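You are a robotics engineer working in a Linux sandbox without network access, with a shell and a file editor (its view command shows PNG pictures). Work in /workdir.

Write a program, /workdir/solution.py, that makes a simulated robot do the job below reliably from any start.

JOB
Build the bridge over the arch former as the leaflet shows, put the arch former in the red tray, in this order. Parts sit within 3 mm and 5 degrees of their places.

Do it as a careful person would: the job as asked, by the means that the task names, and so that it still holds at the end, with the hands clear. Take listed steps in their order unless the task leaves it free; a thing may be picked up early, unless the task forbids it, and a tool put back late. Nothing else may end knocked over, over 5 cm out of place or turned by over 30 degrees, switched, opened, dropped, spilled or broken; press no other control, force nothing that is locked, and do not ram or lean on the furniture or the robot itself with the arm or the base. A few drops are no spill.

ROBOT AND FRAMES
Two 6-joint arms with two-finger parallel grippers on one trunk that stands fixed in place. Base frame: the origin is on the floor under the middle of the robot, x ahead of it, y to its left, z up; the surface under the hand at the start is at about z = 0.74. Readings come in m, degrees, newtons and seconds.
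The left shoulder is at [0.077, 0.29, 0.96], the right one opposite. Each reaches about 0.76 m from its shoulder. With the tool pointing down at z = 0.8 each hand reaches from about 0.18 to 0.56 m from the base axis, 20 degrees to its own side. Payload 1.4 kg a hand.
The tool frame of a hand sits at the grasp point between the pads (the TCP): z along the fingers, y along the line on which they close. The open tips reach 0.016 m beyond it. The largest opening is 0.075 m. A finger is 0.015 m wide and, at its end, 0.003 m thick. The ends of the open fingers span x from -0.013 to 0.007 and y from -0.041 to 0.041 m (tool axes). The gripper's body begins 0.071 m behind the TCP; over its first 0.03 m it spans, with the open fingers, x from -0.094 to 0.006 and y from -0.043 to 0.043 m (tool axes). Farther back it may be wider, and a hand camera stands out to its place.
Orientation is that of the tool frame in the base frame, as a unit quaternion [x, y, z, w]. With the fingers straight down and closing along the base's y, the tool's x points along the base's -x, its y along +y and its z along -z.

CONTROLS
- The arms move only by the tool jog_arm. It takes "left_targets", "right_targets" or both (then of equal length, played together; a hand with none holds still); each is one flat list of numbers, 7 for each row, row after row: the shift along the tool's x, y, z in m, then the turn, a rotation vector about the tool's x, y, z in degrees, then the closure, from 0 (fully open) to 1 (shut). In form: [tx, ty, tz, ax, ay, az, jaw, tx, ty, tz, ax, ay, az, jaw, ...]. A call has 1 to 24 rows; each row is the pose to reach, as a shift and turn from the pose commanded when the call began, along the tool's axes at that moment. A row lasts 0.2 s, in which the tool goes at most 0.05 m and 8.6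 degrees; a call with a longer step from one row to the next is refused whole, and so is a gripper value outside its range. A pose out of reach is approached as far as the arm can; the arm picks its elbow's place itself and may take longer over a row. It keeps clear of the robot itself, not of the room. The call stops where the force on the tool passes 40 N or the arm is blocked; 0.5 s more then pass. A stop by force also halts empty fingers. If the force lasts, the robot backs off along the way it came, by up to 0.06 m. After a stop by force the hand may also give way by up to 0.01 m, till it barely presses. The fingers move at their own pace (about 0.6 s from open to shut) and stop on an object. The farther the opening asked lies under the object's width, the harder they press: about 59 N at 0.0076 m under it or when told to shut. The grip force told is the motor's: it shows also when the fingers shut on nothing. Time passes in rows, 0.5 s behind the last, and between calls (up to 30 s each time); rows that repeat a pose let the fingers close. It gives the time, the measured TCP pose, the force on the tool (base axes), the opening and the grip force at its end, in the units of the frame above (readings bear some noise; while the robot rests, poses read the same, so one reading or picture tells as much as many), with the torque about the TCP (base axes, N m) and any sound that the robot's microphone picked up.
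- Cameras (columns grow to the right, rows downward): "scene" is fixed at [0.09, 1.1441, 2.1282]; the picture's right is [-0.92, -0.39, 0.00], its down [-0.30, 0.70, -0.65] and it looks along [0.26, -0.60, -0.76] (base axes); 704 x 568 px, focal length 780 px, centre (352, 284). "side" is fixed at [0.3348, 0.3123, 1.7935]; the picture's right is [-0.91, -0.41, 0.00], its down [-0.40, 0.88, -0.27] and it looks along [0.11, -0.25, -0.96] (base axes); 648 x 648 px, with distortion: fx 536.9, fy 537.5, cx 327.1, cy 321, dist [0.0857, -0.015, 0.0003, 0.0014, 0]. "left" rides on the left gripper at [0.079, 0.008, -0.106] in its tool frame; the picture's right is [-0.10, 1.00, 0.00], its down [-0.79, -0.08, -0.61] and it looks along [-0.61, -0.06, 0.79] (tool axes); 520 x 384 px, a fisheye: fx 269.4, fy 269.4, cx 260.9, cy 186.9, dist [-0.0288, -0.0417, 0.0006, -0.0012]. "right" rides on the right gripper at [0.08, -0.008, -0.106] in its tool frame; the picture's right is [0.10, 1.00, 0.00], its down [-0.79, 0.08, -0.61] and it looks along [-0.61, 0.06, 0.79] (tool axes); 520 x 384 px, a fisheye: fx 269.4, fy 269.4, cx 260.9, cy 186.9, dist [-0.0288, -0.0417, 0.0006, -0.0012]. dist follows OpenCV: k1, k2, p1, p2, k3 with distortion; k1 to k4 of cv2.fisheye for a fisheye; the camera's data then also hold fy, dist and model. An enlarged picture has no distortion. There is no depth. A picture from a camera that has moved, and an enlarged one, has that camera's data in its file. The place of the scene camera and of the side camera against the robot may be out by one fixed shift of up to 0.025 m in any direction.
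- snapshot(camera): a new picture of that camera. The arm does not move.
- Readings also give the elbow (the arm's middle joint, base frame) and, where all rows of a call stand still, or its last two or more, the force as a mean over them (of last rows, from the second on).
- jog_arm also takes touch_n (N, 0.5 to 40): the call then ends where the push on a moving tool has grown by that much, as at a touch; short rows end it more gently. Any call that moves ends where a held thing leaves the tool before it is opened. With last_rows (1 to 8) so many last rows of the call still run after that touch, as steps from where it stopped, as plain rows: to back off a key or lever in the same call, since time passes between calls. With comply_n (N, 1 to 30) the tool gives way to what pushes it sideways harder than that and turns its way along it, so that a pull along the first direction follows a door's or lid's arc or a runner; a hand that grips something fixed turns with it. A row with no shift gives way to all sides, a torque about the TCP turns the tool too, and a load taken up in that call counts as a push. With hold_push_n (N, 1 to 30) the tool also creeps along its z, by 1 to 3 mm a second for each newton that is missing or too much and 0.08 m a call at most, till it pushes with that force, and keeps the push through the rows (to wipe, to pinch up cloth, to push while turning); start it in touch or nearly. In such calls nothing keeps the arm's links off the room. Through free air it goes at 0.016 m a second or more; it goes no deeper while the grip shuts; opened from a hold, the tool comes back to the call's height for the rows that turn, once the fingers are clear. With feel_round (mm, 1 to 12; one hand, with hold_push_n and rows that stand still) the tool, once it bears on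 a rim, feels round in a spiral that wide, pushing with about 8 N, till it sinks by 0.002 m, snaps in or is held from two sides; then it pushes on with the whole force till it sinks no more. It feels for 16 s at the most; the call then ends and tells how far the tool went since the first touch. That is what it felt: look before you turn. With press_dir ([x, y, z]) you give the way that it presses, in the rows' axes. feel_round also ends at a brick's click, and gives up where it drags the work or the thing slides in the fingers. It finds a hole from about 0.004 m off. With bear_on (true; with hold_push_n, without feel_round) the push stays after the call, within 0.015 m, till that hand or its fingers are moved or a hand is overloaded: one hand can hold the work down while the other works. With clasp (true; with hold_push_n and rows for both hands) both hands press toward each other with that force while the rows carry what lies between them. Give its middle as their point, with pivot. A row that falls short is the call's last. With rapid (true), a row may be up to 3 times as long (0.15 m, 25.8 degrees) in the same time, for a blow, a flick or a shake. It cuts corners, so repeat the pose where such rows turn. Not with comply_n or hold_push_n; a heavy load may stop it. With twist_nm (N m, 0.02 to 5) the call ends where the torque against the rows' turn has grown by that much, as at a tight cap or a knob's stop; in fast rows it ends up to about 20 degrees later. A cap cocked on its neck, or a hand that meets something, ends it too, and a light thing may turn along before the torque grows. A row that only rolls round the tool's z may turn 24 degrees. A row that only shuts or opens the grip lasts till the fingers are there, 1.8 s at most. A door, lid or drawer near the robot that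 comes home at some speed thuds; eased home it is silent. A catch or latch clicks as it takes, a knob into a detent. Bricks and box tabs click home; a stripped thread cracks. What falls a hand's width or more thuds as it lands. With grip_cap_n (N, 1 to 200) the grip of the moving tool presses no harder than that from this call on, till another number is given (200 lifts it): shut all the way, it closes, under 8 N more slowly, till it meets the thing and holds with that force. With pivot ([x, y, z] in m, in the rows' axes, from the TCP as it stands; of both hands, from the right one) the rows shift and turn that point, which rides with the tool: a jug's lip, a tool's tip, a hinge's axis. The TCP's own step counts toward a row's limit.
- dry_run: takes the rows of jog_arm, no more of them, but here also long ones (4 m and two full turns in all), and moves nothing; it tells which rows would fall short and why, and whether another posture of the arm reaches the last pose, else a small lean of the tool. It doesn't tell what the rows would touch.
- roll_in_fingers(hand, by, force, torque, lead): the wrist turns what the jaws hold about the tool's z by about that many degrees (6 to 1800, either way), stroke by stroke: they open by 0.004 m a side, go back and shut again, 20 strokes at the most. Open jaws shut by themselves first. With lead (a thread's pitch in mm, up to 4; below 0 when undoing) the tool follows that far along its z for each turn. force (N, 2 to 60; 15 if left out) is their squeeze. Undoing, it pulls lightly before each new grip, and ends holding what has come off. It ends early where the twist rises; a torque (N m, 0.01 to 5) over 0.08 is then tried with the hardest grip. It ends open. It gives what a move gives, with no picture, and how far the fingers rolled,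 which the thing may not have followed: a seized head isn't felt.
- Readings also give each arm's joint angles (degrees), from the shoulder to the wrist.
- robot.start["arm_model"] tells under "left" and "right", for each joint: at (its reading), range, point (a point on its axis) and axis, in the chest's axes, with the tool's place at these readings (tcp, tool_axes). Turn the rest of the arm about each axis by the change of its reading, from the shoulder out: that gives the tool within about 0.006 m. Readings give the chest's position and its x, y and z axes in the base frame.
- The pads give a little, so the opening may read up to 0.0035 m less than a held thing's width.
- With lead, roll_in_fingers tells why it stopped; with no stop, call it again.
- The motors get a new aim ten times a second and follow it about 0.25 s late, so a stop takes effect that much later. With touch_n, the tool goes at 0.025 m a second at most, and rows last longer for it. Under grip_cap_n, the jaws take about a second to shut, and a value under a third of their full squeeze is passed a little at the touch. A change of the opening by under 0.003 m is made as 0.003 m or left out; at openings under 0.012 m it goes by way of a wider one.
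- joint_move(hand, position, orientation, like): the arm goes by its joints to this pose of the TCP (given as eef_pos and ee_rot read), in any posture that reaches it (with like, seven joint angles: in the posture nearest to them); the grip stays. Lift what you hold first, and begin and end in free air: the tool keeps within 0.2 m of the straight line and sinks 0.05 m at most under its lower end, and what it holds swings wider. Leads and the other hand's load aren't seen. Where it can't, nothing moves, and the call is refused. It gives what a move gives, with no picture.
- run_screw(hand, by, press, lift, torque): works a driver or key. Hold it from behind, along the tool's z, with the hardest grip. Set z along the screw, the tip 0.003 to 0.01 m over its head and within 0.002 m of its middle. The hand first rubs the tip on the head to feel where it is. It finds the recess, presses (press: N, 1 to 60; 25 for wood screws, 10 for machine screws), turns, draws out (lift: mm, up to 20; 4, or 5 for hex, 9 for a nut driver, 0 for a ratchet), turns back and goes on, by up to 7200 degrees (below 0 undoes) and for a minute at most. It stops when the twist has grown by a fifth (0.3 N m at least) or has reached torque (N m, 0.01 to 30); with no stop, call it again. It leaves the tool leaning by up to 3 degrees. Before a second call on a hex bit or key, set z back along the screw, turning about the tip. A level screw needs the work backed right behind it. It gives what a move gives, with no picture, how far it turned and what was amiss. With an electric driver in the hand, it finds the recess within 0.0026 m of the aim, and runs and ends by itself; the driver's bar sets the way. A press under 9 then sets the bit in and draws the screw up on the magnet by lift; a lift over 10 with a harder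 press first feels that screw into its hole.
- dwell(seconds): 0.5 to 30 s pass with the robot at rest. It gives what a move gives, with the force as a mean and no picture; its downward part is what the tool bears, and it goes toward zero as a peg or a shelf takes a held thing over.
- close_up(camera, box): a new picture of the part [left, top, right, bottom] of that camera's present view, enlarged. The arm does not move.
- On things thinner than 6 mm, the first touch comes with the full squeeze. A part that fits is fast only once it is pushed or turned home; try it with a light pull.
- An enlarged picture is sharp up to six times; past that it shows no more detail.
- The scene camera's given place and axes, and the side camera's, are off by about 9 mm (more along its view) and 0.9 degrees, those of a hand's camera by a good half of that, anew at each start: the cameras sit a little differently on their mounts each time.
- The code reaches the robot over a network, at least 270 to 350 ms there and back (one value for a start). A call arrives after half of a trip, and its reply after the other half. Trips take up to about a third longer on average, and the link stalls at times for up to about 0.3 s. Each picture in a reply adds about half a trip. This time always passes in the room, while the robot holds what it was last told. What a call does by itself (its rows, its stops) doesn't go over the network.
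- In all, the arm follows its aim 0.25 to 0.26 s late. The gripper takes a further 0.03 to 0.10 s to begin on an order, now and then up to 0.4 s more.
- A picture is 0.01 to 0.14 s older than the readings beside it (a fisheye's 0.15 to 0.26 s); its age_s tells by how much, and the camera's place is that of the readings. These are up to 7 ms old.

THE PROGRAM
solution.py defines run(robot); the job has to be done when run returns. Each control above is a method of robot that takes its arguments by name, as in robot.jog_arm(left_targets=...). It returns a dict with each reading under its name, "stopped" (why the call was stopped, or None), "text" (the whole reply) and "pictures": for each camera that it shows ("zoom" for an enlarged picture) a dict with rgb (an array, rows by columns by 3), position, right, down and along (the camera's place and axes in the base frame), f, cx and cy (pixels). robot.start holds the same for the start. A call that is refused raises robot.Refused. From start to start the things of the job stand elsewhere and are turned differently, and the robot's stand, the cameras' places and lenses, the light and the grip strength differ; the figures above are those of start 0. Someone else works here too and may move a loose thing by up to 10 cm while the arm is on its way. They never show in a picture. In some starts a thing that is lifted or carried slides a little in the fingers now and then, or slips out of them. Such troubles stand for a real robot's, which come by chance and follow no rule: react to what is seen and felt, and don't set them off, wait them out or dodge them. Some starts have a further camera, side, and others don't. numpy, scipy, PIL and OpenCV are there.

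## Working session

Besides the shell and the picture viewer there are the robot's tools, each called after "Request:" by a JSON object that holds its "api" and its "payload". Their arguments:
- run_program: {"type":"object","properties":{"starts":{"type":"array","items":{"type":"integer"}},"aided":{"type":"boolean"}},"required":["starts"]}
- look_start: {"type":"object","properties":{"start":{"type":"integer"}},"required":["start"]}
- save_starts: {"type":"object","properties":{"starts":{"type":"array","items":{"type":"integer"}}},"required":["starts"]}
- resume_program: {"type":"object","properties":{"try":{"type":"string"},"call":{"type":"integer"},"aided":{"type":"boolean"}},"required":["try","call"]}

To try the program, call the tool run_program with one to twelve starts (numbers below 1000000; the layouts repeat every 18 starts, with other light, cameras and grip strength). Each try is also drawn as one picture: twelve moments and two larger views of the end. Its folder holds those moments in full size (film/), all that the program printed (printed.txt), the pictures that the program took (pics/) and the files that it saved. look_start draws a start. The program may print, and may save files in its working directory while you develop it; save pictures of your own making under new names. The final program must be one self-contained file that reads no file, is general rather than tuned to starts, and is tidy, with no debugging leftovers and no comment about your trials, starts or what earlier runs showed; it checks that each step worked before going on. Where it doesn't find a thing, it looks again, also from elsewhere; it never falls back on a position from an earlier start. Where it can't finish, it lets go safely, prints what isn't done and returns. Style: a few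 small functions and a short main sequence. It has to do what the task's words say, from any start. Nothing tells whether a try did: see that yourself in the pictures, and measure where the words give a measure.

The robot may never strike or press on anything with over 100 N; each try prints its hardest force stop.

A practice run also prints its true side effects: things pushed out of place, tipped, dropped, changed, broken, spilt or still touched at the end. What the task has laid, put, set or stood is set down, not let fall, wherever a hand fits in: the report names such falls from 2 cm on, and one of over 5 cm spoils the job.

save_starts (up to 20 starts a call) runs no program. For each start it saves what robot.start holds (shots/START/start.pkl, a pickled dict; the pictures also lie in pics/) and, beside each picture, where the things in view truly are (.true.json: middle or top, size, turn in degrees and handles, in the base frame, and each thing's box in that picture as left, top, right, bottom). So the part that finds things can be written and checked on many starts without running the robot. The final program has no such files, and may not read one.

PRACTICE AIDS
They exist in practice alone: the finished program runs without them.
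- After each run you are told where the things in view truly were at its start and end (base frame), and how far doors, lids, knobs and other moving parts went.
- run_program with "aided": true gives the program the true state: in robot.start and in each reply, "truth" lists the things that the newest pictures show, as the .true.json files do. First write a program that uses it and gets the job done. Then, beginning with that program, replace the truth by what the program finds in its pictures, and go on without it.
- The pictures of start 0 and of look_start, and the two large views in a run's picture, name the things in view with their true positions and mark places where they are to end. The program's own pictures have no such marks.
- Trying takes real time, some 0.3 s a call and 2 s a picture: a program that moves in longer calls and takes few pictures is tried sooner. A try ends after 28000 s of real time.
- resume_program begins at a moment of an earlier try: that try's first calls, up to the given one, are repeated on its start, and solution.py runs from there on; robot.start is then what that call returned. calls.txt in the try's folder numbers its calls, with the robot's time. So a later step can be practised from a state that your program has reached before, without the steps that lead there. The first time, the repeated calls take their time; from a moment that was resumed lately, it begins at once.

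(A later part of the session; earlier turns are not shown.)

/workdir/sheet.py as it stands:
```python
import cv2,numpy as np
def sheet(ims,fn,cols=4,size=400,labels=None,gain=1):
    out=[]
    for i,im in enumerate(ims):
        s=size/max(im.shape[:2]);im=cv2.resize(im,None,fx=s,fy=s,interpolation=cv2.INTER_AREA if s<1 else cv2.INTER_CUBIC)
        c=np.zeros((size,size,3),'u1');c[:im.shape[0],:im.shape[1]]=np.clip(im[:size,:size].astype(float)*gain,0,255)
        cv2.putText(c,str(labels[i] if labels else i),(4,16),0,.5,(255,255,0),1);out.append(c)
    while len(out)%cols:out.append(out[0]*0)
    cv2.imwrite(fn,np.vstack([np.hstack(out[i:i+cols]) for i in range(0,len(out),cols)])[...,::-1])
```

```bash
cd /workdir; cat src/i_find.py; cat exp.py; cat mock.py; cat resume.json
```

```text
# ---------------------------------------------------------------- finding things

KIT = {"tray": 1, "deck": 1, "former": 1, "abutment": 2, "pier": 2, "keystone": 1, "stone": 6, "lamp": 1}     # large things first
TRUST = 0.52


def colour_maps(view):
    """Where each of the kit's colours shows, judged against the grey of the table."""
    image = np.log(cv2.GaussianBlur(view.image, (0, 0), 1) + 2)
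    pale = image[(np.ptp(image, axis=2) < 0.25) & (image[..., 1] >= np.percentile(image[..., 1], 60))]
    red, green, blue = np.moveaxis(image - (np.median(pale, 0) if len(pale) else 0), -1, 0)
    warm, cool, dark = red - green, blue - green, ndimage.grey_closing(green, 101) - green
    return {"tan": (warm - cool > 0.09) & (warm > -0.02) & (warm < 0.22), "orange": (warm > 0.2) & (cool < -0.4),
            "red": (warm > 0.45) & (cool > -0.4), "grey": (warm - cool < 0.07) & (abs(warm) < 0.12) & (dark > 0.2),
            "slate": (abs(warm) < 0.2) & (abs(cool) < 0.25) & (dark > 0.7), "bottle": (warm < -0.05) & (green < -0.35),
            "green": warm < -0.08}


def silhouette(view, solids, margin=0):
    mask = np.zeros(view.image.shape[:2], np.uint8)
    for solid in solids:
        pixels, depth = view.project(solid)
        if depth.min() > 0.01:
            cv2.fillConvexPoly(mask, cv2.convexHull(pixels.round().astype(np.int32)), 1)
    return cv2.dilate(mask, np.ones((2 * margin + 1,) * 2, np.uint8)) > 0


class Search:
    """The search for one kind of thing in a wide picture, among the known bodies."""

    UNSEEN = 0.3                 # what a point counts that is covered or outside the picture

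    def __init__(self, view, kind, known):
        self.view, self.shape, self.known = view, SHAPES[kind], known
        self.colour = self.shape.solids[0][0]
        self.inside = np.vstack([corners.mean(0) + share * (corners[::len(corners) // 8] - corners.mean(0))
                                 for own, corners in self.shape.solids[:2] if own == self.colour for share in (0.8, 0.45)])
        self.covered = silhouette(view, [solid for body in known for solid in body.solids()
                                         if solid[:, 2].max() > PLATE_Z + 2 * MM or kind == "lamp"], 3)
        self.coloured = np.where(self.covered, self.UNSEEN, colour_maps(view)[self.colour])
        edges = cv2.Canny(cv2.GaussianBlur(view.image, (0, 0), 1.2).astype(np.uint8), 12, 30)
        self.to_edge = cv2.distanceTransform(255 - edges, cv2.DIST_L2, 3)

    def sample(self, picture, points, beyond):
        u, v = np.moveaxis(self.view.project(points)[0].round().astype(int), -1, 0)
        within = (u >= 0) & (v >= 0) & (u < self.view.size[0]) & (v < self.view.size[1])
        return np.where(within, picture[v * within, u * within], beyond)

    def rim(self, rest):
        """Points along the edges that show from above."""
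        shape = self.shape
        upper = (np.maximum(shape.left @ rest[2, :3], shape.right @ rest[2, :3]) > 0.7) & ~shape.smooth
        marks = np.r_[0, np.cumsum(np.linalg.norm(shape.end - shape.start, axis=1)[upper] ** 0.5)]
        ends = np.stack([shape.start[upper], shape.end[upper]], 1).reshape(-1, 3)
        return np.column_stack([np.interp(np.linspace(0, marks[-1], 32), np.repeat(marks, 2)[1:-1], end) for end in ends.T])

    def guesses(self, rest, area, yaws):
        """Poses of the thing, lying as `rest` somewhere in the area (mm), that suit the colours and edges, with their merits."""
        radius = np.ptp(self.shape.body.corners, axis=0).max() / 2 / MM
        step = np.clip(radius / 9, 3, 7)
        places = shift(*np.meshgrid(np.arange(*area[0], step), np.arange(*area[1], step)))[..., :3, 3].reshape(-1, 3)
        middles = places + apply(rest, self.shape.middle)
        scale = MM * self.view.f / self.view.project(middles)[1]
        likely = (self.sample(self.coloured, middles, 0) == 1) & (self.sample(self.to_edge, middles, 0) < radius * scale)
        places, blur, rim = places[likely, None], step * scale[likely, None], self.rim(rest)
        for T in turn(Z, np.arange(*yaws, step / radius / DEG)) @ rest:
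            colour = self.sample(self.coloured, places + apply(T, self.inside), self.UNSEEN).mean(1)
            good = colour > 0.55
            merits = colour[good] + np.exp(-(self.sample(self.to_edge, places[good] + apply(T, rim), 99) / blur[good]) ** 2).mean(1)
            yield pose(places[good, 0][merits > 1.1]) @ T, merits[merits > 1.1]

    def fits(self, ways, spread, count):
        """Fits of the best guesses that differ from each other."""
        poses, merits = map(np.concatenate, zip(*(guess for way in ways for guess in self.guesses(*way))))
        corners = apply(poses, self.inside[:8])
        for _ in range(count):
            if merits.any():
                best = merits.argmax()
                merits[np.linalg.norm(corners - corners[best], axis=2).max(1) < 14 * MM] = 0
                yield Fit(self.shape, poses[best].copy(), self.view, spread, self.known)

    def evidence(self, T):
        """How well the colour fills the silhouette at T and ends with it, times the share of it that shows; and that share."""
        share = np.mean(self.sample(self.covered, apply(T, self.inside), True) == 0)
        own, others = ([apply(T, corners) for colour, corners in self.shape.solids if (colour == self.colour) == same] for same in (1, 0))
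        inside = silhouette(self.view, own) & ~silhouette(self.view, others) & ~self.covered
        ring = silhouette(self.view, own + others, 8) & ~silhouette(self.view, own + others, 2) & ~self.covered
        if not (inside.any() and ring.any()):
            return 0.0, 0.0
        shadows = 0.4 if self.colour == "grey" else 0        # they have the colour of the grey parts
        return share * (self.coloured[inside].mean() - max(0, self.coloured[ring].mean() - shadows)), share


def finds(searches, ways, spread, count):
    """Fits from each picture, the most trusted first; trust needs clear edges there and the right colours in all pictures."""
    def trust(fit):
        evidence, share = np.sum([search.evidence(fit.T) for search in searches], 0)
        return np.sqrt(fit.score * max(0, evidence) / (share + 0.3))
    return sorted(((trust(fit), fit) for search in searches for fit in search.fits(ways, spread, count)), key=lambda find: -find[0])


def look_over(cell, arm, target, lean=0, yaw=0, roll=0, distance=330):
    """Takes the hand camera to where it sees the target (mm) ahead of the fingers."""
    leans, backs = np.meshgrid(lean + np.arange(-15, 41, 5), np.arange(0, 200, 20))
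    R = turn(X, -arm.side * roll) @ turn(Y, -leans.ravel()) @ turn(Z, -arm.side * yaw) @ DOWN
    sight = R[:, :3, :3] @ [-np.sin(18 * DEG), 0, np.cos(18 * DEG)]
    T = shift(-backs.ravel()) @ pose((target - sight * distance) * MM) @ R @ pose(-arm.mount[:3, 3])
    lack = np.maximum.reduce([15 - arm.room(T), 10 - arm.trunk_room(T), 880 - T[:, 2, 3] / MM]).clip(0)
    travel(cell, arm, T[np.argmin(10 * lack + abs(leans.ravel() - lean) + backs.ravel() / 2)])


def wide_view(arm):
    return arm.look(apply(arm.tool @ arm.mount, box((-1, 1), (-1, 1), [1])))


def find_plate(cell, arm):
    for x, y, yaw in ((530, -40, 10), (530, 200, 0), (530, -280, 0), (400, 0, 30), (650, 0, 30)):
        look_over(cell, arm, (x, y, TABLE_Z / MM), 15, yaw, distance=420)
        way = shift(z=PLATE_Z / MM), ((300, 800), (-500, 500)), (-20, 20)
        for trust, fit in finds([Search(wide_view(arm), "plate", arm.blockers())], [way], (15, 3), 6):
            if trust > 0.3 and fit.score > 0.5:
                note(f"found {trust:.2f}", Part("plate", fit.T), fit)
                return fit
    raise Trouble("the plate does not show")


def calibrate(cell, arm):
    """Learns the camera's place on the hand from the fingers, and the arm's errors from the plate."""
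    for opening in (45, OPEN):
        arm.grip(opening)
        view = arm.look(apply(arm.tool, box((-40, 6), (-45, 45), (-25, 16)) * MM))
        view.T = arm.mount
        fit = Fit(finger_outline(arm.width), np.eye(4), view, (np.sqrt(arm.covariance[15, 15]) + 0.3, 0.5))
        trace("finger", round(fit.score, 2))
        if fit.score > 0.5:
            arm.learn_mount(fit)
    fit = find_plate(cell, arm)
    cell.plate = cell.plate or Part("plate", pose([*fit.T[:2, 3], PLATE_Z]))
    arm.learn_landmark(cell.plate.T, fit)
    target, sightings = cell.plate.middle / MM, 0
    for lean, yaw, roll in ((15, 0, 0), (25, 45, 0), (20, 65, 30), (45, 20, -15), (20, -70, 10), (10, -30, -15)):
        look_over(cell, arm, target, lean, yaw, roll, distance=270)
        fit = best_fit(cell.plate.shape, cell.plate.T, arm.look(cell.plate.body.corners), (4, 1), arm.blockers())
        note("plate", cell.plate, fit)
        if fit.score > 0.38:
            arm.learn_landmark(cell.plate.T, fit)
            sightings += 1
    if sightings < 3:
        raise Trouble(f"the {arm.name} hand's camera does not see the plate well")
    trace("errors", arm.errors, arm.trim(arm.errors))


def ways_to_lie(kind, plate, thorough):
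    """Where and how to search for a kind of part: on the table or on the plate; the former also half on both."""
    x, y, _ = plate[:3, 3] / MM
    table, top = ((x - 300, x + 170), (y - 620, y + 620)), ((x - 95, x + 45), (y - 150, y + 150))
    downs = RESTS[kind][:None if thorough else 1]
    tilted = [(0.23 * np.cos(a), 0.23 * np.sin(a), -1) for a in np.arange(0, 360, 45) * DEG] if kind == "former" else []
    return [(shift(z=z / MM) @ resting(kind, down), area, (0, 360 / len(symmetries(kind)) if down is downs[0] else 360))
            for z, area, options in ((TABLE_Z, table, downs + tilted), (PLATE_Z, top, downs)) for down in options]


def missing(cell):
    return [kind for kind, count in KIT.items() if len(cell.of_kind(kind)) < count]


def identify(cell, views, thorough):
    """Fills the cell's list of parts from wide pictures."""
    cell.parts = [part for part in cell.parts if part.site is not None]
    for kind, count in KIT.items():
        ways, spread = ways_to_lie(kind, cell.plate.T, thorough), (5, 5) if kind == "former" else LYING
        wanted = count - len(cell.of_kind(kind))
        searches = [Search(view, kind, hand + cell.bodies()) for view, hand in views if wanted]
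        for trust, fit in finds(searches, ways, spread, 2 * wanted + 3):
            part, eye = Part(kind, fit.T), fit.view.T[:3, 3]
            seen_already = any(other.body.hides((2 * part.middle - eye)[None], eye)[0] for other in cell.of_kind(kind))
            overlaps = any(part.body.gap(other.body) < -5 for other in cell.parts)
            if trust > TRUST and len(cell.of_kind(kind)) < count and not seen_already and not overlaps:
                note(f"found {trust:.2f}", part, fit)
                cell.parts.append(part)
            elif not seen_already and not overlaps:
                trace("runner-up", kind, f"{trust:.2f}")
                break


def survey(cell):
    """Finds the tray and all parts that are not built in; looks again from elsewhere while some are missing."""
    views = []
    for stations in ([(-200, 130, 0, 0), (-20, 130, 15, 0), (-20, 390, 15, 0), (-200, 390, 0, 0)],
                     [(-170, 20, 0, -40), (60, 60, 30, 30), (60, 300, 20, -30), (-60, 520, 5, 30), (-200, 500, 0, -50), (-170, 260, 0, 50)]):
        for arm in cell.arms:
            for x, y, lean, yaw in stations:
                look_over(cell, arm, cell.plate.T[:3, 3] / MM + [x, y * arm.side, -16], lean, yaw)
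                views.append((wide_view(arm), arm.blockers()))
            park(cell, arm)
        for thorough in (False, True):
            identify(cell, views, thorough)
            if not missing(cell):
                return
        trace("MISSING", missing(cell))
    raise Trouble(f"not found: {', '.join(missing(cell))}")
import glob as _g
for _f in sorted(_g.glob('/workdir/src/[a-z]_*.py')): exec(compile(open(_f).read(),_f,'exec'))
import pickle,time,json,os,sys,builtins,traceback
from sheet import sheet
from lib import layout,draw,KIND
np.set_printoptions(precision=2,suppress=True,linewidth=200)
PL={0:(585,50),1:(535,50),2:(535,-200),3:(535,50),4:(535,50),5:(635,0),6:(635,50),7:(635,50),8:(585,-50),9:(485,0),10:(535,0),11:(585,-50),12:(535,0),13:(585,-50),14:(585,-50),15:(585,50),16:(535,100),17:(535,0)}
START=int(os.getcwd().split('start')[-1].split('_')[0]) if 'start' in os.getcwd() else 0
_log=open('log.txt','w') if 'runs' in os.getcwd() else sys.stdout
LIMIT=1100
class Done(BaseException):pass
def records(d):
    f=open(d+'/rec.pkl','rb')
    while True:
        try:yield pickle.load(f)
        except EOFError:return
class Replay:
    class Refused(Exception):pass
    def __init__(s,run,upto=10**9):
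        global START
        s.d=_g.glob(f'/workdir/runs/{run}*')[0];s.it=records(s.d);s.start=next(s.it)[2];s.z=iter(sorted(_g.glob(s.d+'/pics/*zoom.png'),key=lambda f:int(os.path.basename(f).split('_')[0])));s.left=upto
        START=int(s.d.split('start')[-1])
    def __getattr__(s,n):
        def f(**k):
            s.left-=1;m,k0,r=next(s.it,(None,)*3);s.asked=(n,k)
            if m!=n or s.left<0:raise Done(f'{n} asked, {m} recorded')
            if 'zoom' in r['pictures']:r['pictures']['zoom']['rgb']=cv2.imread(next(s.z))[...,::-1]
            return r
        return f
class Spy:
    def __init__(s,robot):s.r=robot;s.start=robot.start;s.last=None;s.Refused=robot.Refused;s.n=0;s.t=0;s.truth=None;s.t0=time.time();s.rec=None if isinstance(robot,Replay) else open('rec.pkl','wb');s.keep('start',{},robot.start)
    def keep(s,n,k,r):
        if s.rec:pickle.dump((n,k,{**r,'pictures':{c:{a:b for a,b in p.items() if a!='rgb'} for c,p in r.get('pictures',{}).items()}}),s.rec);s.rec.flush()
    def __getattr__(s,n):
        def f(**k):
            s.last=getattr(s.r,n)(**k);s.n+=1;s.keep(n,k,s.last);s.t=s.last.get('time_s',s.t)
            if s.last.get('pictures') and s.last.get('truth'):s.truth=s.last['truth']['things'] if isinstance(s.last['truth'],dict) else s.last['truth']
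            if s.n>LIMIT:raise Done('too many calls')
            if s.last['stopped'] or 'out of reach' in s.last['text']:trace('STOP',[l for l in s.last['text'].split('\n') if not l.startswith(('left_','right_','chest'))])
            return s.last
        return f
spy=None;N=[0];LAST={};FITS='fits' if 'runs' in os.getcwd() else '/workdir/runs/replay/fits'
def trace(*a):
    if a[0]=='MOVE':a+=(f'real {time.time()-spy.t0:.0f} cpu {time.process_time():.0f} sim {spy.t:.0f}',)
    builtins.print(f'[{spy.n if spy else 0}]',*a,file=_log,flush=True)
def note(tag,part,fit):
    os.makedirs(FITS,exist_ok=True);N[0]+=1;LAST[N[0]]=fit;LAST.pop(N[0]-12,0)
    im=draw(fit.view,[(fit.shape,fit.T)],fit.blockers);cv2.putText(im,f'{N[0]} {tag} {part.kind} {fit.score:.2f}',(5,im.shape[0]-8),0,.7,(255,255,0),2)
    cv2.imwrite(f'{FITS}/{N[0]:03d}.jpg',im[...,::-1])
    trace(f'   #{N[0]}',tag,part.kind,f'{fit.score:.2f}',fit.count,between(fit.guess,fit.T))
def label(p):return p.kind[:4]+(str(p.site.rank) if p.site else '')
def keep(cell):
    if 'runs' not in os.getcwd():return
    os.makedirs('snaps',exist_ok=True);P=cell.parts
    A=[{**{k:v for k,v in a.__dict__.items() if k not in('robot','part','lens')},'lens':{k:v for k,v in a.lens.items() if k!='rgb'}} for a in cell.arms]
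    pickle.dump((A,cell.plate.T,[(p.kind,p.T,p.site and p.site.rank,p.touch_ups) for p in P]),open(f'snaps/{spy.n}.pkl','wb'))
def restored(robot,f):
    global spy
    A,P,parts=pickle.load(open(f,'rb'));c=Cell.__new__(Cell);c.robot=robot;c.arms=[];c.plate=Part('plate',P);c.parts=[]
    if robot:spy=Spy(robot);spy.n=int(os.path.basename(f)[:-4])
    for d in A:a=Arm.__new__(Arm);a.__dict__.update(d);a.robot=spy;a.part=None;c.arms.append(a)
    for k,T,r,n in parts:p=Part(k,T);p.site=None if r is None else SITES[r];p.touch_ups=n;c.parts.append(p)
    return c
BBOX={'former':(-32.3,0,30.3),'abutment':(0,0,23.8),'stone':(0,0,13.2),'keystone':(0,0,13.2),'pier':(0,0,32.2),'deck':(0,0,9.3),'lamp':(0,0,30.5)}
def truth(cell,things=None):
    things=things or spy.truth
    if not things:return
    P=shift(PL[START%18][0]-5,PL[START%18][1],756);o=[]
    for t in things:
        if 'centre' not in t or KIND.get(t['name'],'tray')=='tray':continue
        k=KIND[t['name']];d,s=min(((np.array(t['centre'])*1000-apply(P@s.T,np.array(BBOX[k])*MM)*1000,s) for s in SITES if s.kind==k),key=lambda e:np.linalg.norm(e[0]))
        if np.linalg.norm(d)<30:o.append((s.rank,f"{k[0]}{s.rank}({d[0]:.0f},{d[1]:.1f},{d[2]:.1f} y{t['yaw']:.0f} t{t['tilt']:.0f})"))
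    trace('TRUTH',*[x for _,x in sorted(o)])
def describe(m):
    T=m.goal@m.grasp
    return f"{m.arm.name} {m.part.kind} w{m.width:.0f} twist {m.twist} from {m.part.T[:2,3]*1000} to {m.goal[:3,3]*1000} last={m.last} tilt {np.degrees(np.arcsin(abs(m.goal[2,0]))):.0f} lean {'u' if T[2,0]>0 else 'd'}{np.degrees(np.arccos(-T[2,2])):.0f}"
def seeded(robot):
    global spy
    spy=Spy(robot);cell=Cell(spy)
    P=shift(*PL[START%18],756)@shift(-5)
    for a in cell.arms:park(cell,a)
    for a in cell.arms:
        for w in(75,45):
            a.grip(w);sh=finger_outline(a.width)
            v=a.look(apply(a.tool,box((-40,6),(-45,45),(-25,16))*MM));v.T=a.mount
            f=Fit(sh,np.eye(4),v,(np.sqrt(a.covariance[15,15])+.3,.5));a.learn_mount(f);trace('finger',round(f.score,2),a.errors[15:])
        a.grip(75)
        for i,(dx,dy,z,lean,yaw,roll) in enumerate([(-130,0,180,15,0,0),(-110,30,160,25,-40,0),(-70,-20,150,20,-60,30),(-110,0,150,40,-20,-15),(-80,60,160,20,70,10)]):
            for back in range(0,200,10):
                T=P@shift(dx-back,dy*a.side,z)@turn(X,-a.side*roll)@turn(Y,-lean)@turn(Z,-a.side*yaw)@DOWN
                if a.room(T)>8:break
            a.follow([a.joints(T)])
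            v=a.look(apply(P,box((-95,45),(-150,150),[0])*MM))
            f=Fit(SHAPES['plate'],P,v,(20,4) if i==0 else (6,1.5),a.blockers());trace('plate',round(f.score,2),f.count,between(P,f.T))
            if f.score>.5:a.learn_landmark(P,f)
        trace(a.errors);park(cell,a)
    cell.plate=Part('plate',P);cell.parts=[Part(k,T) for k,T,_ in layout(START)]
    return cell
def started(robot):
    global spy
    spy=Spy(robot);cell=Cell(spy)
    persevere(cell,get_bearings)
    b=np.mean([a.errors[:3] for a in cell.arms],0);b[2]=0;L=layout(START);o=[]
    for p in cell.parts:
        d,g=min((apart(T@S,moved(p.T,-b)) for k,T,_ in L if k==p.kind for S in symmetries(k)),key=lambda e:e[0]+e[1]);o.append(f'{p.kind[:4]} {d:.0f}/{g:.0f}')
    trace('SURVEY plate',(cell.plate.T[:2,3]/MM-b[:2]).round(),'trim',*[a.trim(a.errors).round() for a in cell.arms],*o)
    pickle.dump(([a.errors for a in cell.arms],cell.plate.T,[(p.kind,p.T) for p in cell.parts]),open(f'/workdir/cells/{START%18}.pkl','wb'))
    return cell
# offline smoke test: perfect arms, fits return their guess (plus injected errors)
import exp,sys
from exp import *
L=int(sys.argv[1]);exp.START=L;inject=sys.argv[2:] 
st=pickle.load(open(f'shots/{L}/start.pkl','rb'))
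class Robot:
    class Refused(Exception):pass
    def __init__(s):
        s.start=st;s.T={n:pose(st[n+'_eef_pos'],Rotation.from_quat(st[n+'_ee_rot']).as_matrix()) for n in('left','right')};s.w={'left':75,'right':75}
        s.m={n:inv(s.T[n])@picture_pose(st['pictures'][n]) for n in s.T};s.hold=0;s.rows=0;s.pics=0
    def reply(s,pic=None,key=None):
        r={'stopped':None,'text':'','pictures':{},'time_s':s.rows*.2}
        for n,T in s.T.items():r.update({n+'_eef_pos':T[:3,3],n+'_ee_rot':Rotation.from_matrix(T[:3,:3]).as_quat(),n+'_grip_width':s.w[n]/1000})
        if pic:
            C=s.T[pic]@s.m[pic];s.pics+=1;r['pictures'][key]=dict(rgb=np.zeros((520,520,3)),f=600,cx=260,cy=260,position=C[:3,3],right=C[:3,0],down=C[:3,1],along=C[:3,2])
        return r
    def dwell(s,**k):return s.reply()
    def snapshot(s,camera):return s.reply(camera,camera)
    def close_up(s,camera,box):return s.reply(camera,'zoom')
    def jog_arm(s,**k):
        for n in s.T:
            if n+'_targets' in k:
                R=np.reshape(k[n+'_targets'],(-1,7));assert len(R)<=24 and np.isfinite(R).all();s.rows+=len(R)
                P=moved(np.eye(4),R[:,:6]/[MM,MM,MM,1,1,1]);d,a=apart(np.concatenate([[np.eye(4)],P[:-1]]),P);assert d.max()<50 and a.max()<8.6,(d,a)
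                s.T[n]=s.T[n]@P[-1];s.w[n]=75*(1-R[-1,6])
                if R[-1,6]==1:s.w[n]=s.hold
        return s.reply()
robot=Robot();exp.spy=Spy.__new__(Spy);exp.spy.__dict__.update(r=robot,Refused=robot.Refused,start=st,n=0,t=0,rec=None,truth=None,t0=time.time(),last=None)
class F:
    def __init__(s,shape,guess,view,spread,blockers=()):
        s.T=s.guess=guess;s.score=.8;s.count=100;s.view=view;s.information=np.eye(6);s.shape=shape
        if np.allclose(np.resize(spread,6),SEATED) and shape in(SHAPES['stone'],SHAPES['keystone']) and inject and np.random.rand()<.3:
            s.T=moved(guess,[[2.5,0,0,0,0,0],[-2.5,0,0,0,0,0],[0,0,3,0,4,0],[0,8,3,0,0,20]][np.random.randint(int(inject[0]))])
        if np.allclose(np.resize(spread,2),(1.5,1.5)) and len(inject)>1 and np.random.rand()<.05:raise Trouble('injected')
np.random.seed(1);exp.Fit=F;exp.note=lambda *a:None;exp.survey=lambda c:None
co=exp.close_on
def close_on(cell,move,**k):robot.hold=move.width;return co(cell,move,**k)
exp.close_on=close_on
pr=exp.push
def push(*a):robot.hold=0;r=pr(*a);r or print('NO PUSH',label(a[1]),a[3]);return r
exp.push=push
tr=exp.trace;exp.trace=lambda *a:tr(*a) if a[0] in('MOVE','TROUBLE','PUSH','STEP','REPICK','LAG','  goal') else None
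e,P,parts=pickle.load(open(f'/workdir/cells/{L}.pkl','rb'))
c=Cell(exp.spy);c.plate=Part('plate',P);c.parts=[Part(k,T) for k,T in parts]
for a,x in zip(c.arms,e):a.errors=x
do_job(c,1);print('calls',exp.spy.n,'pics',robot.pics,'rows',robot.rows,'cpu',time.process_time(),in_tray(c))
{"109":{"snap":"025_start109/snaps/466.pkl","step":3}}
```

```bash
cd /workdir; cut -c1-330 runs/029_start109/log.txt | head -120; ls runs/029_start109/fits | tail -30
```

```text
[466] STEP 3
[466] MOVE left former w22 twist 0 from [535.74  24.64] to [468.84  24.2  756.  ] last=True tilt 0 lean d36 [-83.02   0.    22.77] real 0 cpu 1 sim 0
[469]    #1 lying former 0.72 214 [ 0.48 -0.84 -0.77  0.07 -0.34 -0.24]
[471]    #2 lying former 0.63 239 [ 0.17  0.11  0.46 -0.12  0.3   0.15]
[474]    #3 bridge plate 0.67 429 [-1.6  -0.86  0.53 -0.07  0.44  0.03]
[474]    #4 held former 0.56 253 [ 0.02  0.13  0.51 -0.12 -0.55  0.35]
[474] DRAW [ 1.44  0.49 -0.02 -0.09 -1.15  0.19] [ 0.72 -0.62  0.13]
[474] TRUTH f0(-1,0.0,-0.3 y-90 t0) a1(0,0.5,0.2 y90 t0) a2(0,-0.5,0.2 y-90 t0) s3(-1,-0.1,0.8 y90 t54) s4(0,1.1,0.8 y-90 t54) s5(0,-0.2,-0.3 y90 t36) s6(-1,0.2,0.7 y-90 t36) s7(1,0.7,-0.6 y-90 t18) s8(0,0.3,-0.6 y-90 t18) k9(-1,0.0,0.2 y-90 t0) p10(1,0.6,0.4 y90 t0) p11(0,0.4,0.4 y-90 t0) d12(1,1.0,-0.1 y90 t0) l13(1,1.0,0.0 y1
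[476]    #5 bridge plate 0.66 398 [-1.9  -1.6  -0.24 -0.01  0.51  0.04]
[476]    #6 held former 0.61 247 [-0.12 -0.21 -0.25  0.38  0.12 -0.22]
[476] DRAW [ 1.15  0.35  0.47 -0.08 -1.55 -0.11] [ 2.22 -1.19  0.16]
[476] TRUTH f0(-1,0.0,-0.3 y-90 t0) a1(0,0.5,0.2 y90 t0) a2(0,-0.5,0.2 y-90 t0) s3(-1,-0.1,0.8 y90 t54) s4(0,1.1,0.8 y-90 t54) s5(0,-0.2,-0.3 y90 t36) s6(-1,0.2,0.7 y-90 t36) s7(1,0.7,-0.6 y-90 t18) s8(0,0.3,-0.6 y-90 t18) k9(-1,0.0,0.2 y-90 t0) p10(1,0.6,0.4 y90 t0) p11(0,0.4,0.4 y-90 t0) d12(1,1.0,-0.1 y90 t0) l13(1,1.0,0.0 y1
[478]    #7 bridge plate 0.68 369 [-1.68 -2.15  0.01  0.07  0.4   0.21]
[478]    #8 held former 0.63 302 [-0.35 -0.01 -0.2  -0.31  0.4   0.02]
[478] DRAW [-3.38  1.72  0.26 -0.19 -0.98 -0.38] [ 1.99 -0.78  0.4 ]
[478] TRUTH f0(-5,2.0,-0.3 y-90 t0) a1(0,0.5,0.2 y90 t0) a2(0,-0.5,0.2 y-90 t0) s3(-1,-0.1,0.8 y90 t54) s4(0,1.1,0.8 y-90 t54) s5(0,0.8,-0.3 y90 t36) s6(-1,0.2,0.7 y-90 t36) s7(1,0.7,-0.6 y-90 t18) s8(-1,0.3,0.4 y-90 t18) k9(-2,0.0,0.2 y-90 t0) p10(1,0.6,0.4 y90 t0) p11(0,0.4,0.4 y-90 t0) d12(1,1.0,-0.1 y90 t0) l13(1,1.0,0.0 y10
[480]    #9 bridge plate 0.69 358 [-1.04 -1.04 -0.15  0.05  0.36  0.23]
[480]    #10 held former 0.62 322 [-0.06  0.09 -0.36 -0.05  0.75  0.13]
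[480] DRAW [-5.94  0.92  0.02 -0.1  -0.29  0.05] [ 2.37 -0.5   0.2 ]
[480] TRUTH f0(-8,1.0,-0.3 y-90 t0) a1(0,0.5,0.2 y90 t0) a2(0,-0.5,0.2 y-90 t0) s3(-1,-0.1,0.8 y90 t54) s4(0,1.1,0.8 y-90 t54) s5(0,-0.2,-0.3 y90 t36) s6(-1,0.2,0.7 y-90 t36) s7(1,0.7,-0.6 y-90 t18) s8(-1,0.3,0.4 y-90 t18) k9(-2,0.0,0.2 y-90 t0) p10(1,0.6,0.4 y90 t0) p11(0,0.4,0.4 y-90 t0) d12(1,1.0,-0.1 y90 t0) l13(1,1.0,0.0 y1
[482]    #11 bridge plate 0.74 380 [-1.61 -0.73  0.27  0.01  0.38  0.18]
[482]    #12 held former 0.62 297 [ 0.01 -0.    0.1  -0.05 -0.73 -0.02]
[482] DRAW [-7.66  0.95  0.12 -0.08 -1.21  0.23] [ 2.89 -0.33  0.4 ]
[482] TRUTH f0(-10,0.0,-0.3 y-90 t0) a1(0,0.5,0.2 y90 t0) a2(0,-0.5,0.2 y-90 t0) s3(-1,-0.1,0.8 y90 t54) s4(0,1.1,0.8 y-90 t54) s5(0,-0.2,-0.3 y90 t36) s6(-1,0.2,0.7 y-90 t36) s7(1,0.7,-0.6 y-90 t18) s8(-1,0.3,0.4 y-90 t18) k9(-2,0.0,0.2 y-90 t0) p10(1,0.6,0.4 y90 t0) p11(0,0.4,0.4 y-90 t0) d12(1,1.0,-0.1 y90 t0) l13(1,1.0,0.0 y
[484]    #13 bridge plate 0.74 327 [-1.05 -0.52 -0.14  0.03  0.31  0.18]
[484]    #14 held former 0.60 287 [ 0.37  0.02 -0.09  0.05  0.21 -0.01]
[484] DRAW [-12.     1.17  -0.01  -0.    -1.     0.33] [2.67 0.07 0.06]
[484] TRUTH f0(-15,1.0,-0.3 y-90 t0) a1(0,0.5,0.2 y90 t0) a2(0,-0.5,0.2 y-90 t0) s3(-1,-0.1,0.8 y90 t54) s4(0,1.1,0.8 y-90 t54) s5(0,-0.2,-0.3 y90 t36) s6(-1,0.2,0.7 y-90 t36) s7(1,0.7,-0.6 y-90 t18) s8(-1,0.3,0.4 y-90 t18) k9(-2,0.0,0.2 y-90 t0) p10(1,0.6,0.4 y90 t0) p11(0,0.4,0.4 y-90 t0) d12(1,1.0,-0.1 y90 t0) l13(1,1.0,0.0 y
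[486]    #15 bridge plate 0.75 326 [-1.08 -0.46  0.12  0.02  0.29  0.16]
[486]    #16 held former 0.64 298 [-0.06 -0.05 -0.08  0.08  0.08 -0.03]
[486] DRAW [-14.04   0.72   0.11   0.13  -1.11   0.4 ] [ 4.38 -0.04  0.25]
[486] TRUTH f0(-17,0.0,-0.3 y-89 t0) a1(0,0.5,0.2 y90 t0) a2(0,-0.5,0.2 y-90 t0) s3(-1,-0.1,0.8 y90 t54) s4(0,1.1,0.8 y-90 t54) s5(0,-0.2,-0.3 y90 t36) s6(-1,0.2,0.7 y-90 t36) s7(1,0.7,-0.6 y-90 t18) s8(-1,0.3,-0.6 y-90 t18) k9(-2,0.0,0.2 y-90 t0) p10(1,0.6,0.4 y90 t0) p11(0,0.4,0.4 y-90 t0) d12(1,1.0,-0.1 y90 t0) l13(1,1.0,0.0 
[488]    #17 bridge plate 0.78 320 [-0.8  -0.36  0.26 -0.02  0.3   0.1 ]
[488]    #18 held former 0.60 305 [ 0.01  0.04 -0.1  -0.19  0.08  0.07]
[488] DRAW [-21.42   0.1   -0.09  -0.07  -0.93   0.5 ] [ 3.02 -0.65  0.53]
[488] TRUTH f0(-24,-1.0,-0.3 y-89 t0) a1(0,0.5,0.2 y90 t0) a2(0,-0.5,0.2 y-90 t0) s3(-1,-0.1,0.8 y90 t54) s4(0,1.1,0.8 y-90 t54) s5(0,-0.2,-0.3 y90 t36) s6(-1,0.2,0.7 y-90 t36) s7(1,0.7,0.4 y-90 t18) s8(-1,0.3,-0.6 y-90 t18) k9(-2,0.0,0.2 y-90 t0) p10(0,0.6,0.4 y90 t0) p11(0,0.4,0.4 y-90 t0) d12(1,1.0,-0.1 y90 t0) l13(1,1.0,0.0 
[490]    #19 bridge plate 0.78 325 [-0.69 -0.03  0.12 -0.02  0.27  0.06]
[490]    #20 held former 0.61 323 [ 0.17 -0.15  0.07 -0.12 -0.13 -0.08]
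[490] DRAW [-24.55   0.45  -0.31  -0.12  -0.94   0.38] [ 3.42 -0.27  0.44]
[490] TRUTH f0(-27,0.0,-0.3 y-90 t0) a1(0,0.5,0.2 y90 t0) a2(0,-0.5,0.2 y-90 t0) s3(-1,-0.1,0.8 y90 t54) s4(0,1.1,0.8 y-90 t54) s5(0,-0.2,-0.3 y90 t36) s6(-1,0.2,0.7 y-90 t36) s7(1,0.7,-0.6 y-90 t18) s8(-1,0.3,-0.6 y-90 t18) k9(-2,0.0,0.2 y-90 t0) p10(0,0.6,0.4 y90 t0) p11(0,0.4,0.4 y-90 t0) d12(1,1.0,-0.1 y90 t0) l13(1,1.0,0.0 
[492]    #21 bridge plate 0.81 303 [-1.   -0.43 -0.34  0.02  0.33 -0.  ]
[492]    #22 held former 0.64 325 [ 0.24 -0.08  0.26 -0.08 -0.22 -0.04]
[492] DRAW [-29.38   0.04  -0.25  -0.23  -1.1   -0.15] [ 3.49 -0.25  0.15]
[492] TRUTH a1(0,0.5,0.2 y90 t0) a2(0,-0.5,0.2 y-90 t0) s3(-1,-0.1,0.8 y90 t54) s4(0,1.1,0.8 y-90 t54) s5(0,-0.2,-0.3 y90 t36) s6(-1,0.2,-0.3 y-90 t36) s7(1,-0.3,-0.6 y-90 t18) s8(-1,0.3,-0.6 y-90 t18) k9(-2,0.0,0.2 y-90 t0) p10(0,0.6,0.4 y90 t0) p11(0,0.4,0.4 y-90 t0) d12(1,1.0,-0.1 y90 t0) l13(1,1.0,0.0 y107 t0)
[494]    #23 bridge plate 0.82 284 [-0.75 -0.16  0.21 -0.01  0.28 -0.01]
[494]    #24 held former 0.60 307 [ 0.2   0.38  0.11  0.19 -0.12  0.25]
[494] DRAW [-36.88   0.4   -0.04  -0.05  -1.14   0.04] [ 2.53 -0.1   0.8 ]
[494] TRUTH a1(0,0.5,0.2 y90 t0) a2(0,-0.5,0.2 y-90 t0) s3(-1,-0.1,0.8 y90 t54) s4(0,1.1,0.8 y-90 t54) s5(0,-0.2,-0.3 y90 t36) s6(-1,0.2,-0.3 y-90 t36) s7(0,-0.3,-0.6 y-90 t18) s8(-1,0.3,-0.6 y-90 t18) k9(-3,0.0,0.2 y-90 t0) p10(0,0.6,0.4 y90 t0) p11(0,0.4,0.4 y-90 t0) d12(1,1.0,-0.1 y90 t0) l13(1,1.0,0.0 y107 t0)
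[496]    #25 bridge plate 0.84 241 [-0.71 -0.21 -0.28 -0.03  0.28 -0.03]
[496]    #26 held former 0.65 333 [ 0.27 -0.05 -0.    0.26 -0.05 -0.05]
[496] DRAW [-44.32  -0.84  -0.13   0.23  -1.29  -0.14] [ 1.85 -1.04  0.34]
[496] TRUTH a1(0,0.5,0.2 y90 t0) a2(0,-0.5,0.2 y-90 t0) s3(-1,-1.1,0.8 y90 t54) s4(0,1.1,0.8 y-90 t54) s5(0,-0.2,0.7 y90 t36) s6(-1,0.2,-0.3 y-90 t36) s7(0,-0.3,-0.6 y-90 t18) s8(-1,0.3,-0.6 y-90 t18) k9(-3,0.0,-0.8 y-90 t0) p10(0,0.6,0.4 y90 t0) p11(0,0.4,0.4 y-90 t0) d12(1,1.0,-0.1 y90 t0) l13(1,1.0,0.0 y107 t0)
[499] LAG [ 0.27 -0.01 -2.24  0.    0.05  0.12] 14 [ 48.  20. 121.   7. 117.  43.]
[500]    #27 lying former 0.72 281 [ 0.63  1.22 -0.31 -0.13  0.09  0.01]
[500] STEP 4
[502]    #28 bridge plate 0.64 1127 [ 2.58  4.41 -2.43  0.01 -0.18  0.09]
[502]    #29 built deck 0.78 566 [ 0.84 -0.09  0.01  0.18 -0.09  0.1 ]
[502] SITS deck12 [ 0.83 -0.11  0.01  0.18 -0.09  0.1 ] 0.78 566 True
[502]    #30 built abutment 0.73 35 [ 0.17  0.17  0.01 -0.06  0.03 -0.04]
[502]    #31 built pier 0.75 52 [ 0.13  0.33  0.03 -0.01 -0.01 -0.  ]
[502] SITS pier10 [ 0.12 -0.07 -0.17 -0.01 -0.01 -0.  ] 0.75 52 True
[502]    #32 built keystone 0.82 25 [-1.12  0.05 -0.11 -0.01 -0.08 -0.05]
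[502]    #33 built stone 0.40 29 [-0.17 -0.11 -0.02 -0.   -0.02  0.04]
[502]    #34 built stone 0.60 26 [-0.61 -0.01 -0.05  0.   -0.03 -0.01]
[502]    #35 built stone 0.47 31 [-0.06  0.02 -0.    0.03 -0.01  0.04]
[502]    #36 built lamp 0.60 72 [ 1.04  0.03  0.15 -0.    0.06  0.  ]
[502] SITS lamp13 [ 1.05  0.03 -0.55 -0.    0.06  0.  ] 0.6 72 True
[502] TRUTH a1(0,0.5,0.2 y90 t0) a2(0,-0.5,0.2 y-90 t0) s3(-1,-1.1,0.8 y90 t54) s4(0,1.1,0.8 y-90 t54) s5(0,-0.2,0.7 y90 t36) s6(-1,0.2,-0.3 y-90 t36) s7(0,-0.3,-0.6 y-90 t18) s8(-1,0.3,-0.6 y-90 t18) k9(-3,0.0,-0.8 y-90 t0) p10(0,0.6,0.4 y90 t0) p11(0,0.4,0.4 y-90 t0) d12(1,1.0,-0.1 y90 t0) l13(1,1.0,0.0 y107 t0)
[504] LAG [-1.14  2.04 -1.11 -0.02  0.16  0.29] 19 [ 41.  41.  61.  54. 108.  25.]
[505] restless [ 0.35 -0.05  0.88 -0.02 -0.03 -0.02]
[506]    #37 bridge plate 0.72 1175 [-0.11  0.6   1.21 -0.08  0.41 -0.2 ]
[506]    #38 built deck 0.87 578 [ 0.33  0.36 -0.08  0.05 -0.19  0.04]
[506] SITS deck12 [ 0.31  0.36 -0.08  0.05 -0.19  0.04] 0.87 578 True
[506]    #39 built abutment 0.57 38 [-0.31  0.08 -0.04 -0.07  0.    0.08]
[506]    #40 built pier 0.76 57 [-0.   -0.1  -0.02  0.03 -0.03 -0.05]
[506] SITS pier11 [-0.02  0.28 -0.22  0.03 -0.03 -0.05] 0.76 57 True
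[506]    #41 built keystone 0.77 27 [-1.59 -0.52 -0.39  0.02 -0.19 -0.06]
[506]    #42 built stone 0.56 27 [-0.71  0.21 -0.05 -0.02 -0.05 -0.09]
[506]    #43 built stone 0.58 42 [-0.07 -0.07 -0.01 -0.    0.02  0.02]
[506] SITS ston3 [-0.01  0.01 -0.07 -0.    0.02  0.02] 0.58 42 True
[506]    #44 built stone 0.55 35 [ 0.1  -0.09  0.    0.01  0.01  0.07]
[506]    #45 built lamp 0.71 39 [-0.33  0.15 -0.03 -0.04 -0.02  0.  ]
[506] TRUTH a1(0,0.5,0.2 y90 t0) a2(0,-0.5,0.2 y-90 t0) s3(-1,-1.1,0.8 y90 t54) s4(0,1.1,0.8 y-90 t54) s5(0,-0.2,0.7 y90 t36) s6(-1,0.2,-0.3 y-90 t36) s7(0,-0.3,-0.6 y-90 t18) s8(-1,0.3,-0.6 y-90 t18) k9(-3,0.0,-0.8 y-90 t0) p10(0,0.6,0.4 y90 t0) p11(0,0.4,0.4 y-90 t0) d12(1,1.0,-0.1 y90 t0) l13(1,1.0,0.0 y107 t0)
[506] STEP 5
[506] MOVE right former w22 twist 0 from [468.8   25.09] to [ 562.49 -323.63  743.21] last=True tilt 0 lean d24 real 176 cpu 11 sim 1129
[508]    #46 lying former 0.75 303 [-3.61  0.26 -0.42  0.12  0.36 -0.01]
[510]    #47 lying former 0.70 323 [ 0.48 -0.58  0.16  0.13  0.1  -0.18]
[513] LAG [-2.83 -1.43 -4.69 -0.37  0.59  0.16] 11 [ 47.  47.  77.  39. 107.  48.]
[515]    #48 held former 0.70 356 [-0.32 -0.8  -0.54 -0.04  0.01 -0.04]
[516]    #49 lying tray 0.41 491 [-1.84  1.77 -0.57  0.13  0.09  0.36]
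[521] restless [ 0.14  0.09  0.98  0.01 -0.04 -0.07]
[522]    #50 lying tray 0.41 560 [-1.3   1.03  1.2  -0.19 -0.04  0.04]
[523]    #51 lying former 0.65 303 [-0.44 -3.49 -1.33 -0.19 -0.39 -0.2 ]
[524] LAG [ 4.69  4.6  -0.18  1.25 -1.01 -0.08] 11 [-47.  19.  69.  87.  91.  -6.]
[525] LAG [ 3.34  3.2   0.61  0.82 -0.68 -0.04] 1 [-47.  19.  69.  86.  91.  -6.]
[528] END [] real 240 cpu 13
[529] TRUTH a1(0,0.5,0.2 y90 t0) a2(0,-0.5,0.2 y-90 t0) s3(-1,-1.1,0.8 y90 t54) s4(0,1.1,0.8 y-90 t54) s5(0,-0.2,0.7 y90 t36) s6(-1,0.2,-0.3 y-90 t36) s7(0,-0.3,-0.6 y-90 t18) s8(-1,0.3,-0.6 y-90 t18) k9(-3,0.0,-0.8 y-90 t0) p10(0,0.6,0.4 y90 t0) p11(0,0.4,0.4 y-90 t0) d12(1,1.0,-0.1 y90 t0) l13(1,1.0,0.0 y107 t0)
022.jpg
023.jpg
024.jpg
025.jpg
026.jpg
027.jpg
028.jpg
029.jpg
030.jpg
031.jpg
032.jpg
033.jpg
034.jpg
035.jpg
036.jpg
037.jpg
038.jpg
039.jpg
040.jpg
041.jpg
042.jpg
043.jpg
044.jpg
045.jpg
046.jpg
047.jpg
048.jpg
049.jpg
050.jpg
051.jpg
```

```bash
cd /workdir; python3 fits.py 029_start109 25-44; cat fits.py
```

```text
import sys,glob,cv2,numpy as np
from sheet import sheet
d=glob.glob(f'/workdir/runs/{sys.argv[1]}*')[0];ns=[]
for a in sys.argv[2:]:
    ns+=list(range(int(a.split('-')[0]),int(a.split('-')[1])+1)) if '-' in a else [int(a)]
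ims=[cv2.imread(f'{d}/fits/{n:03d}.jpg') for n in ns];ims=[i[...,::-1] for i in ims if i is not None]
sheet(ims,'/tmp/s.png',min(len(ims),4 if len(ims)>6 else 3),400 if len(ims)>6 else 520)
```

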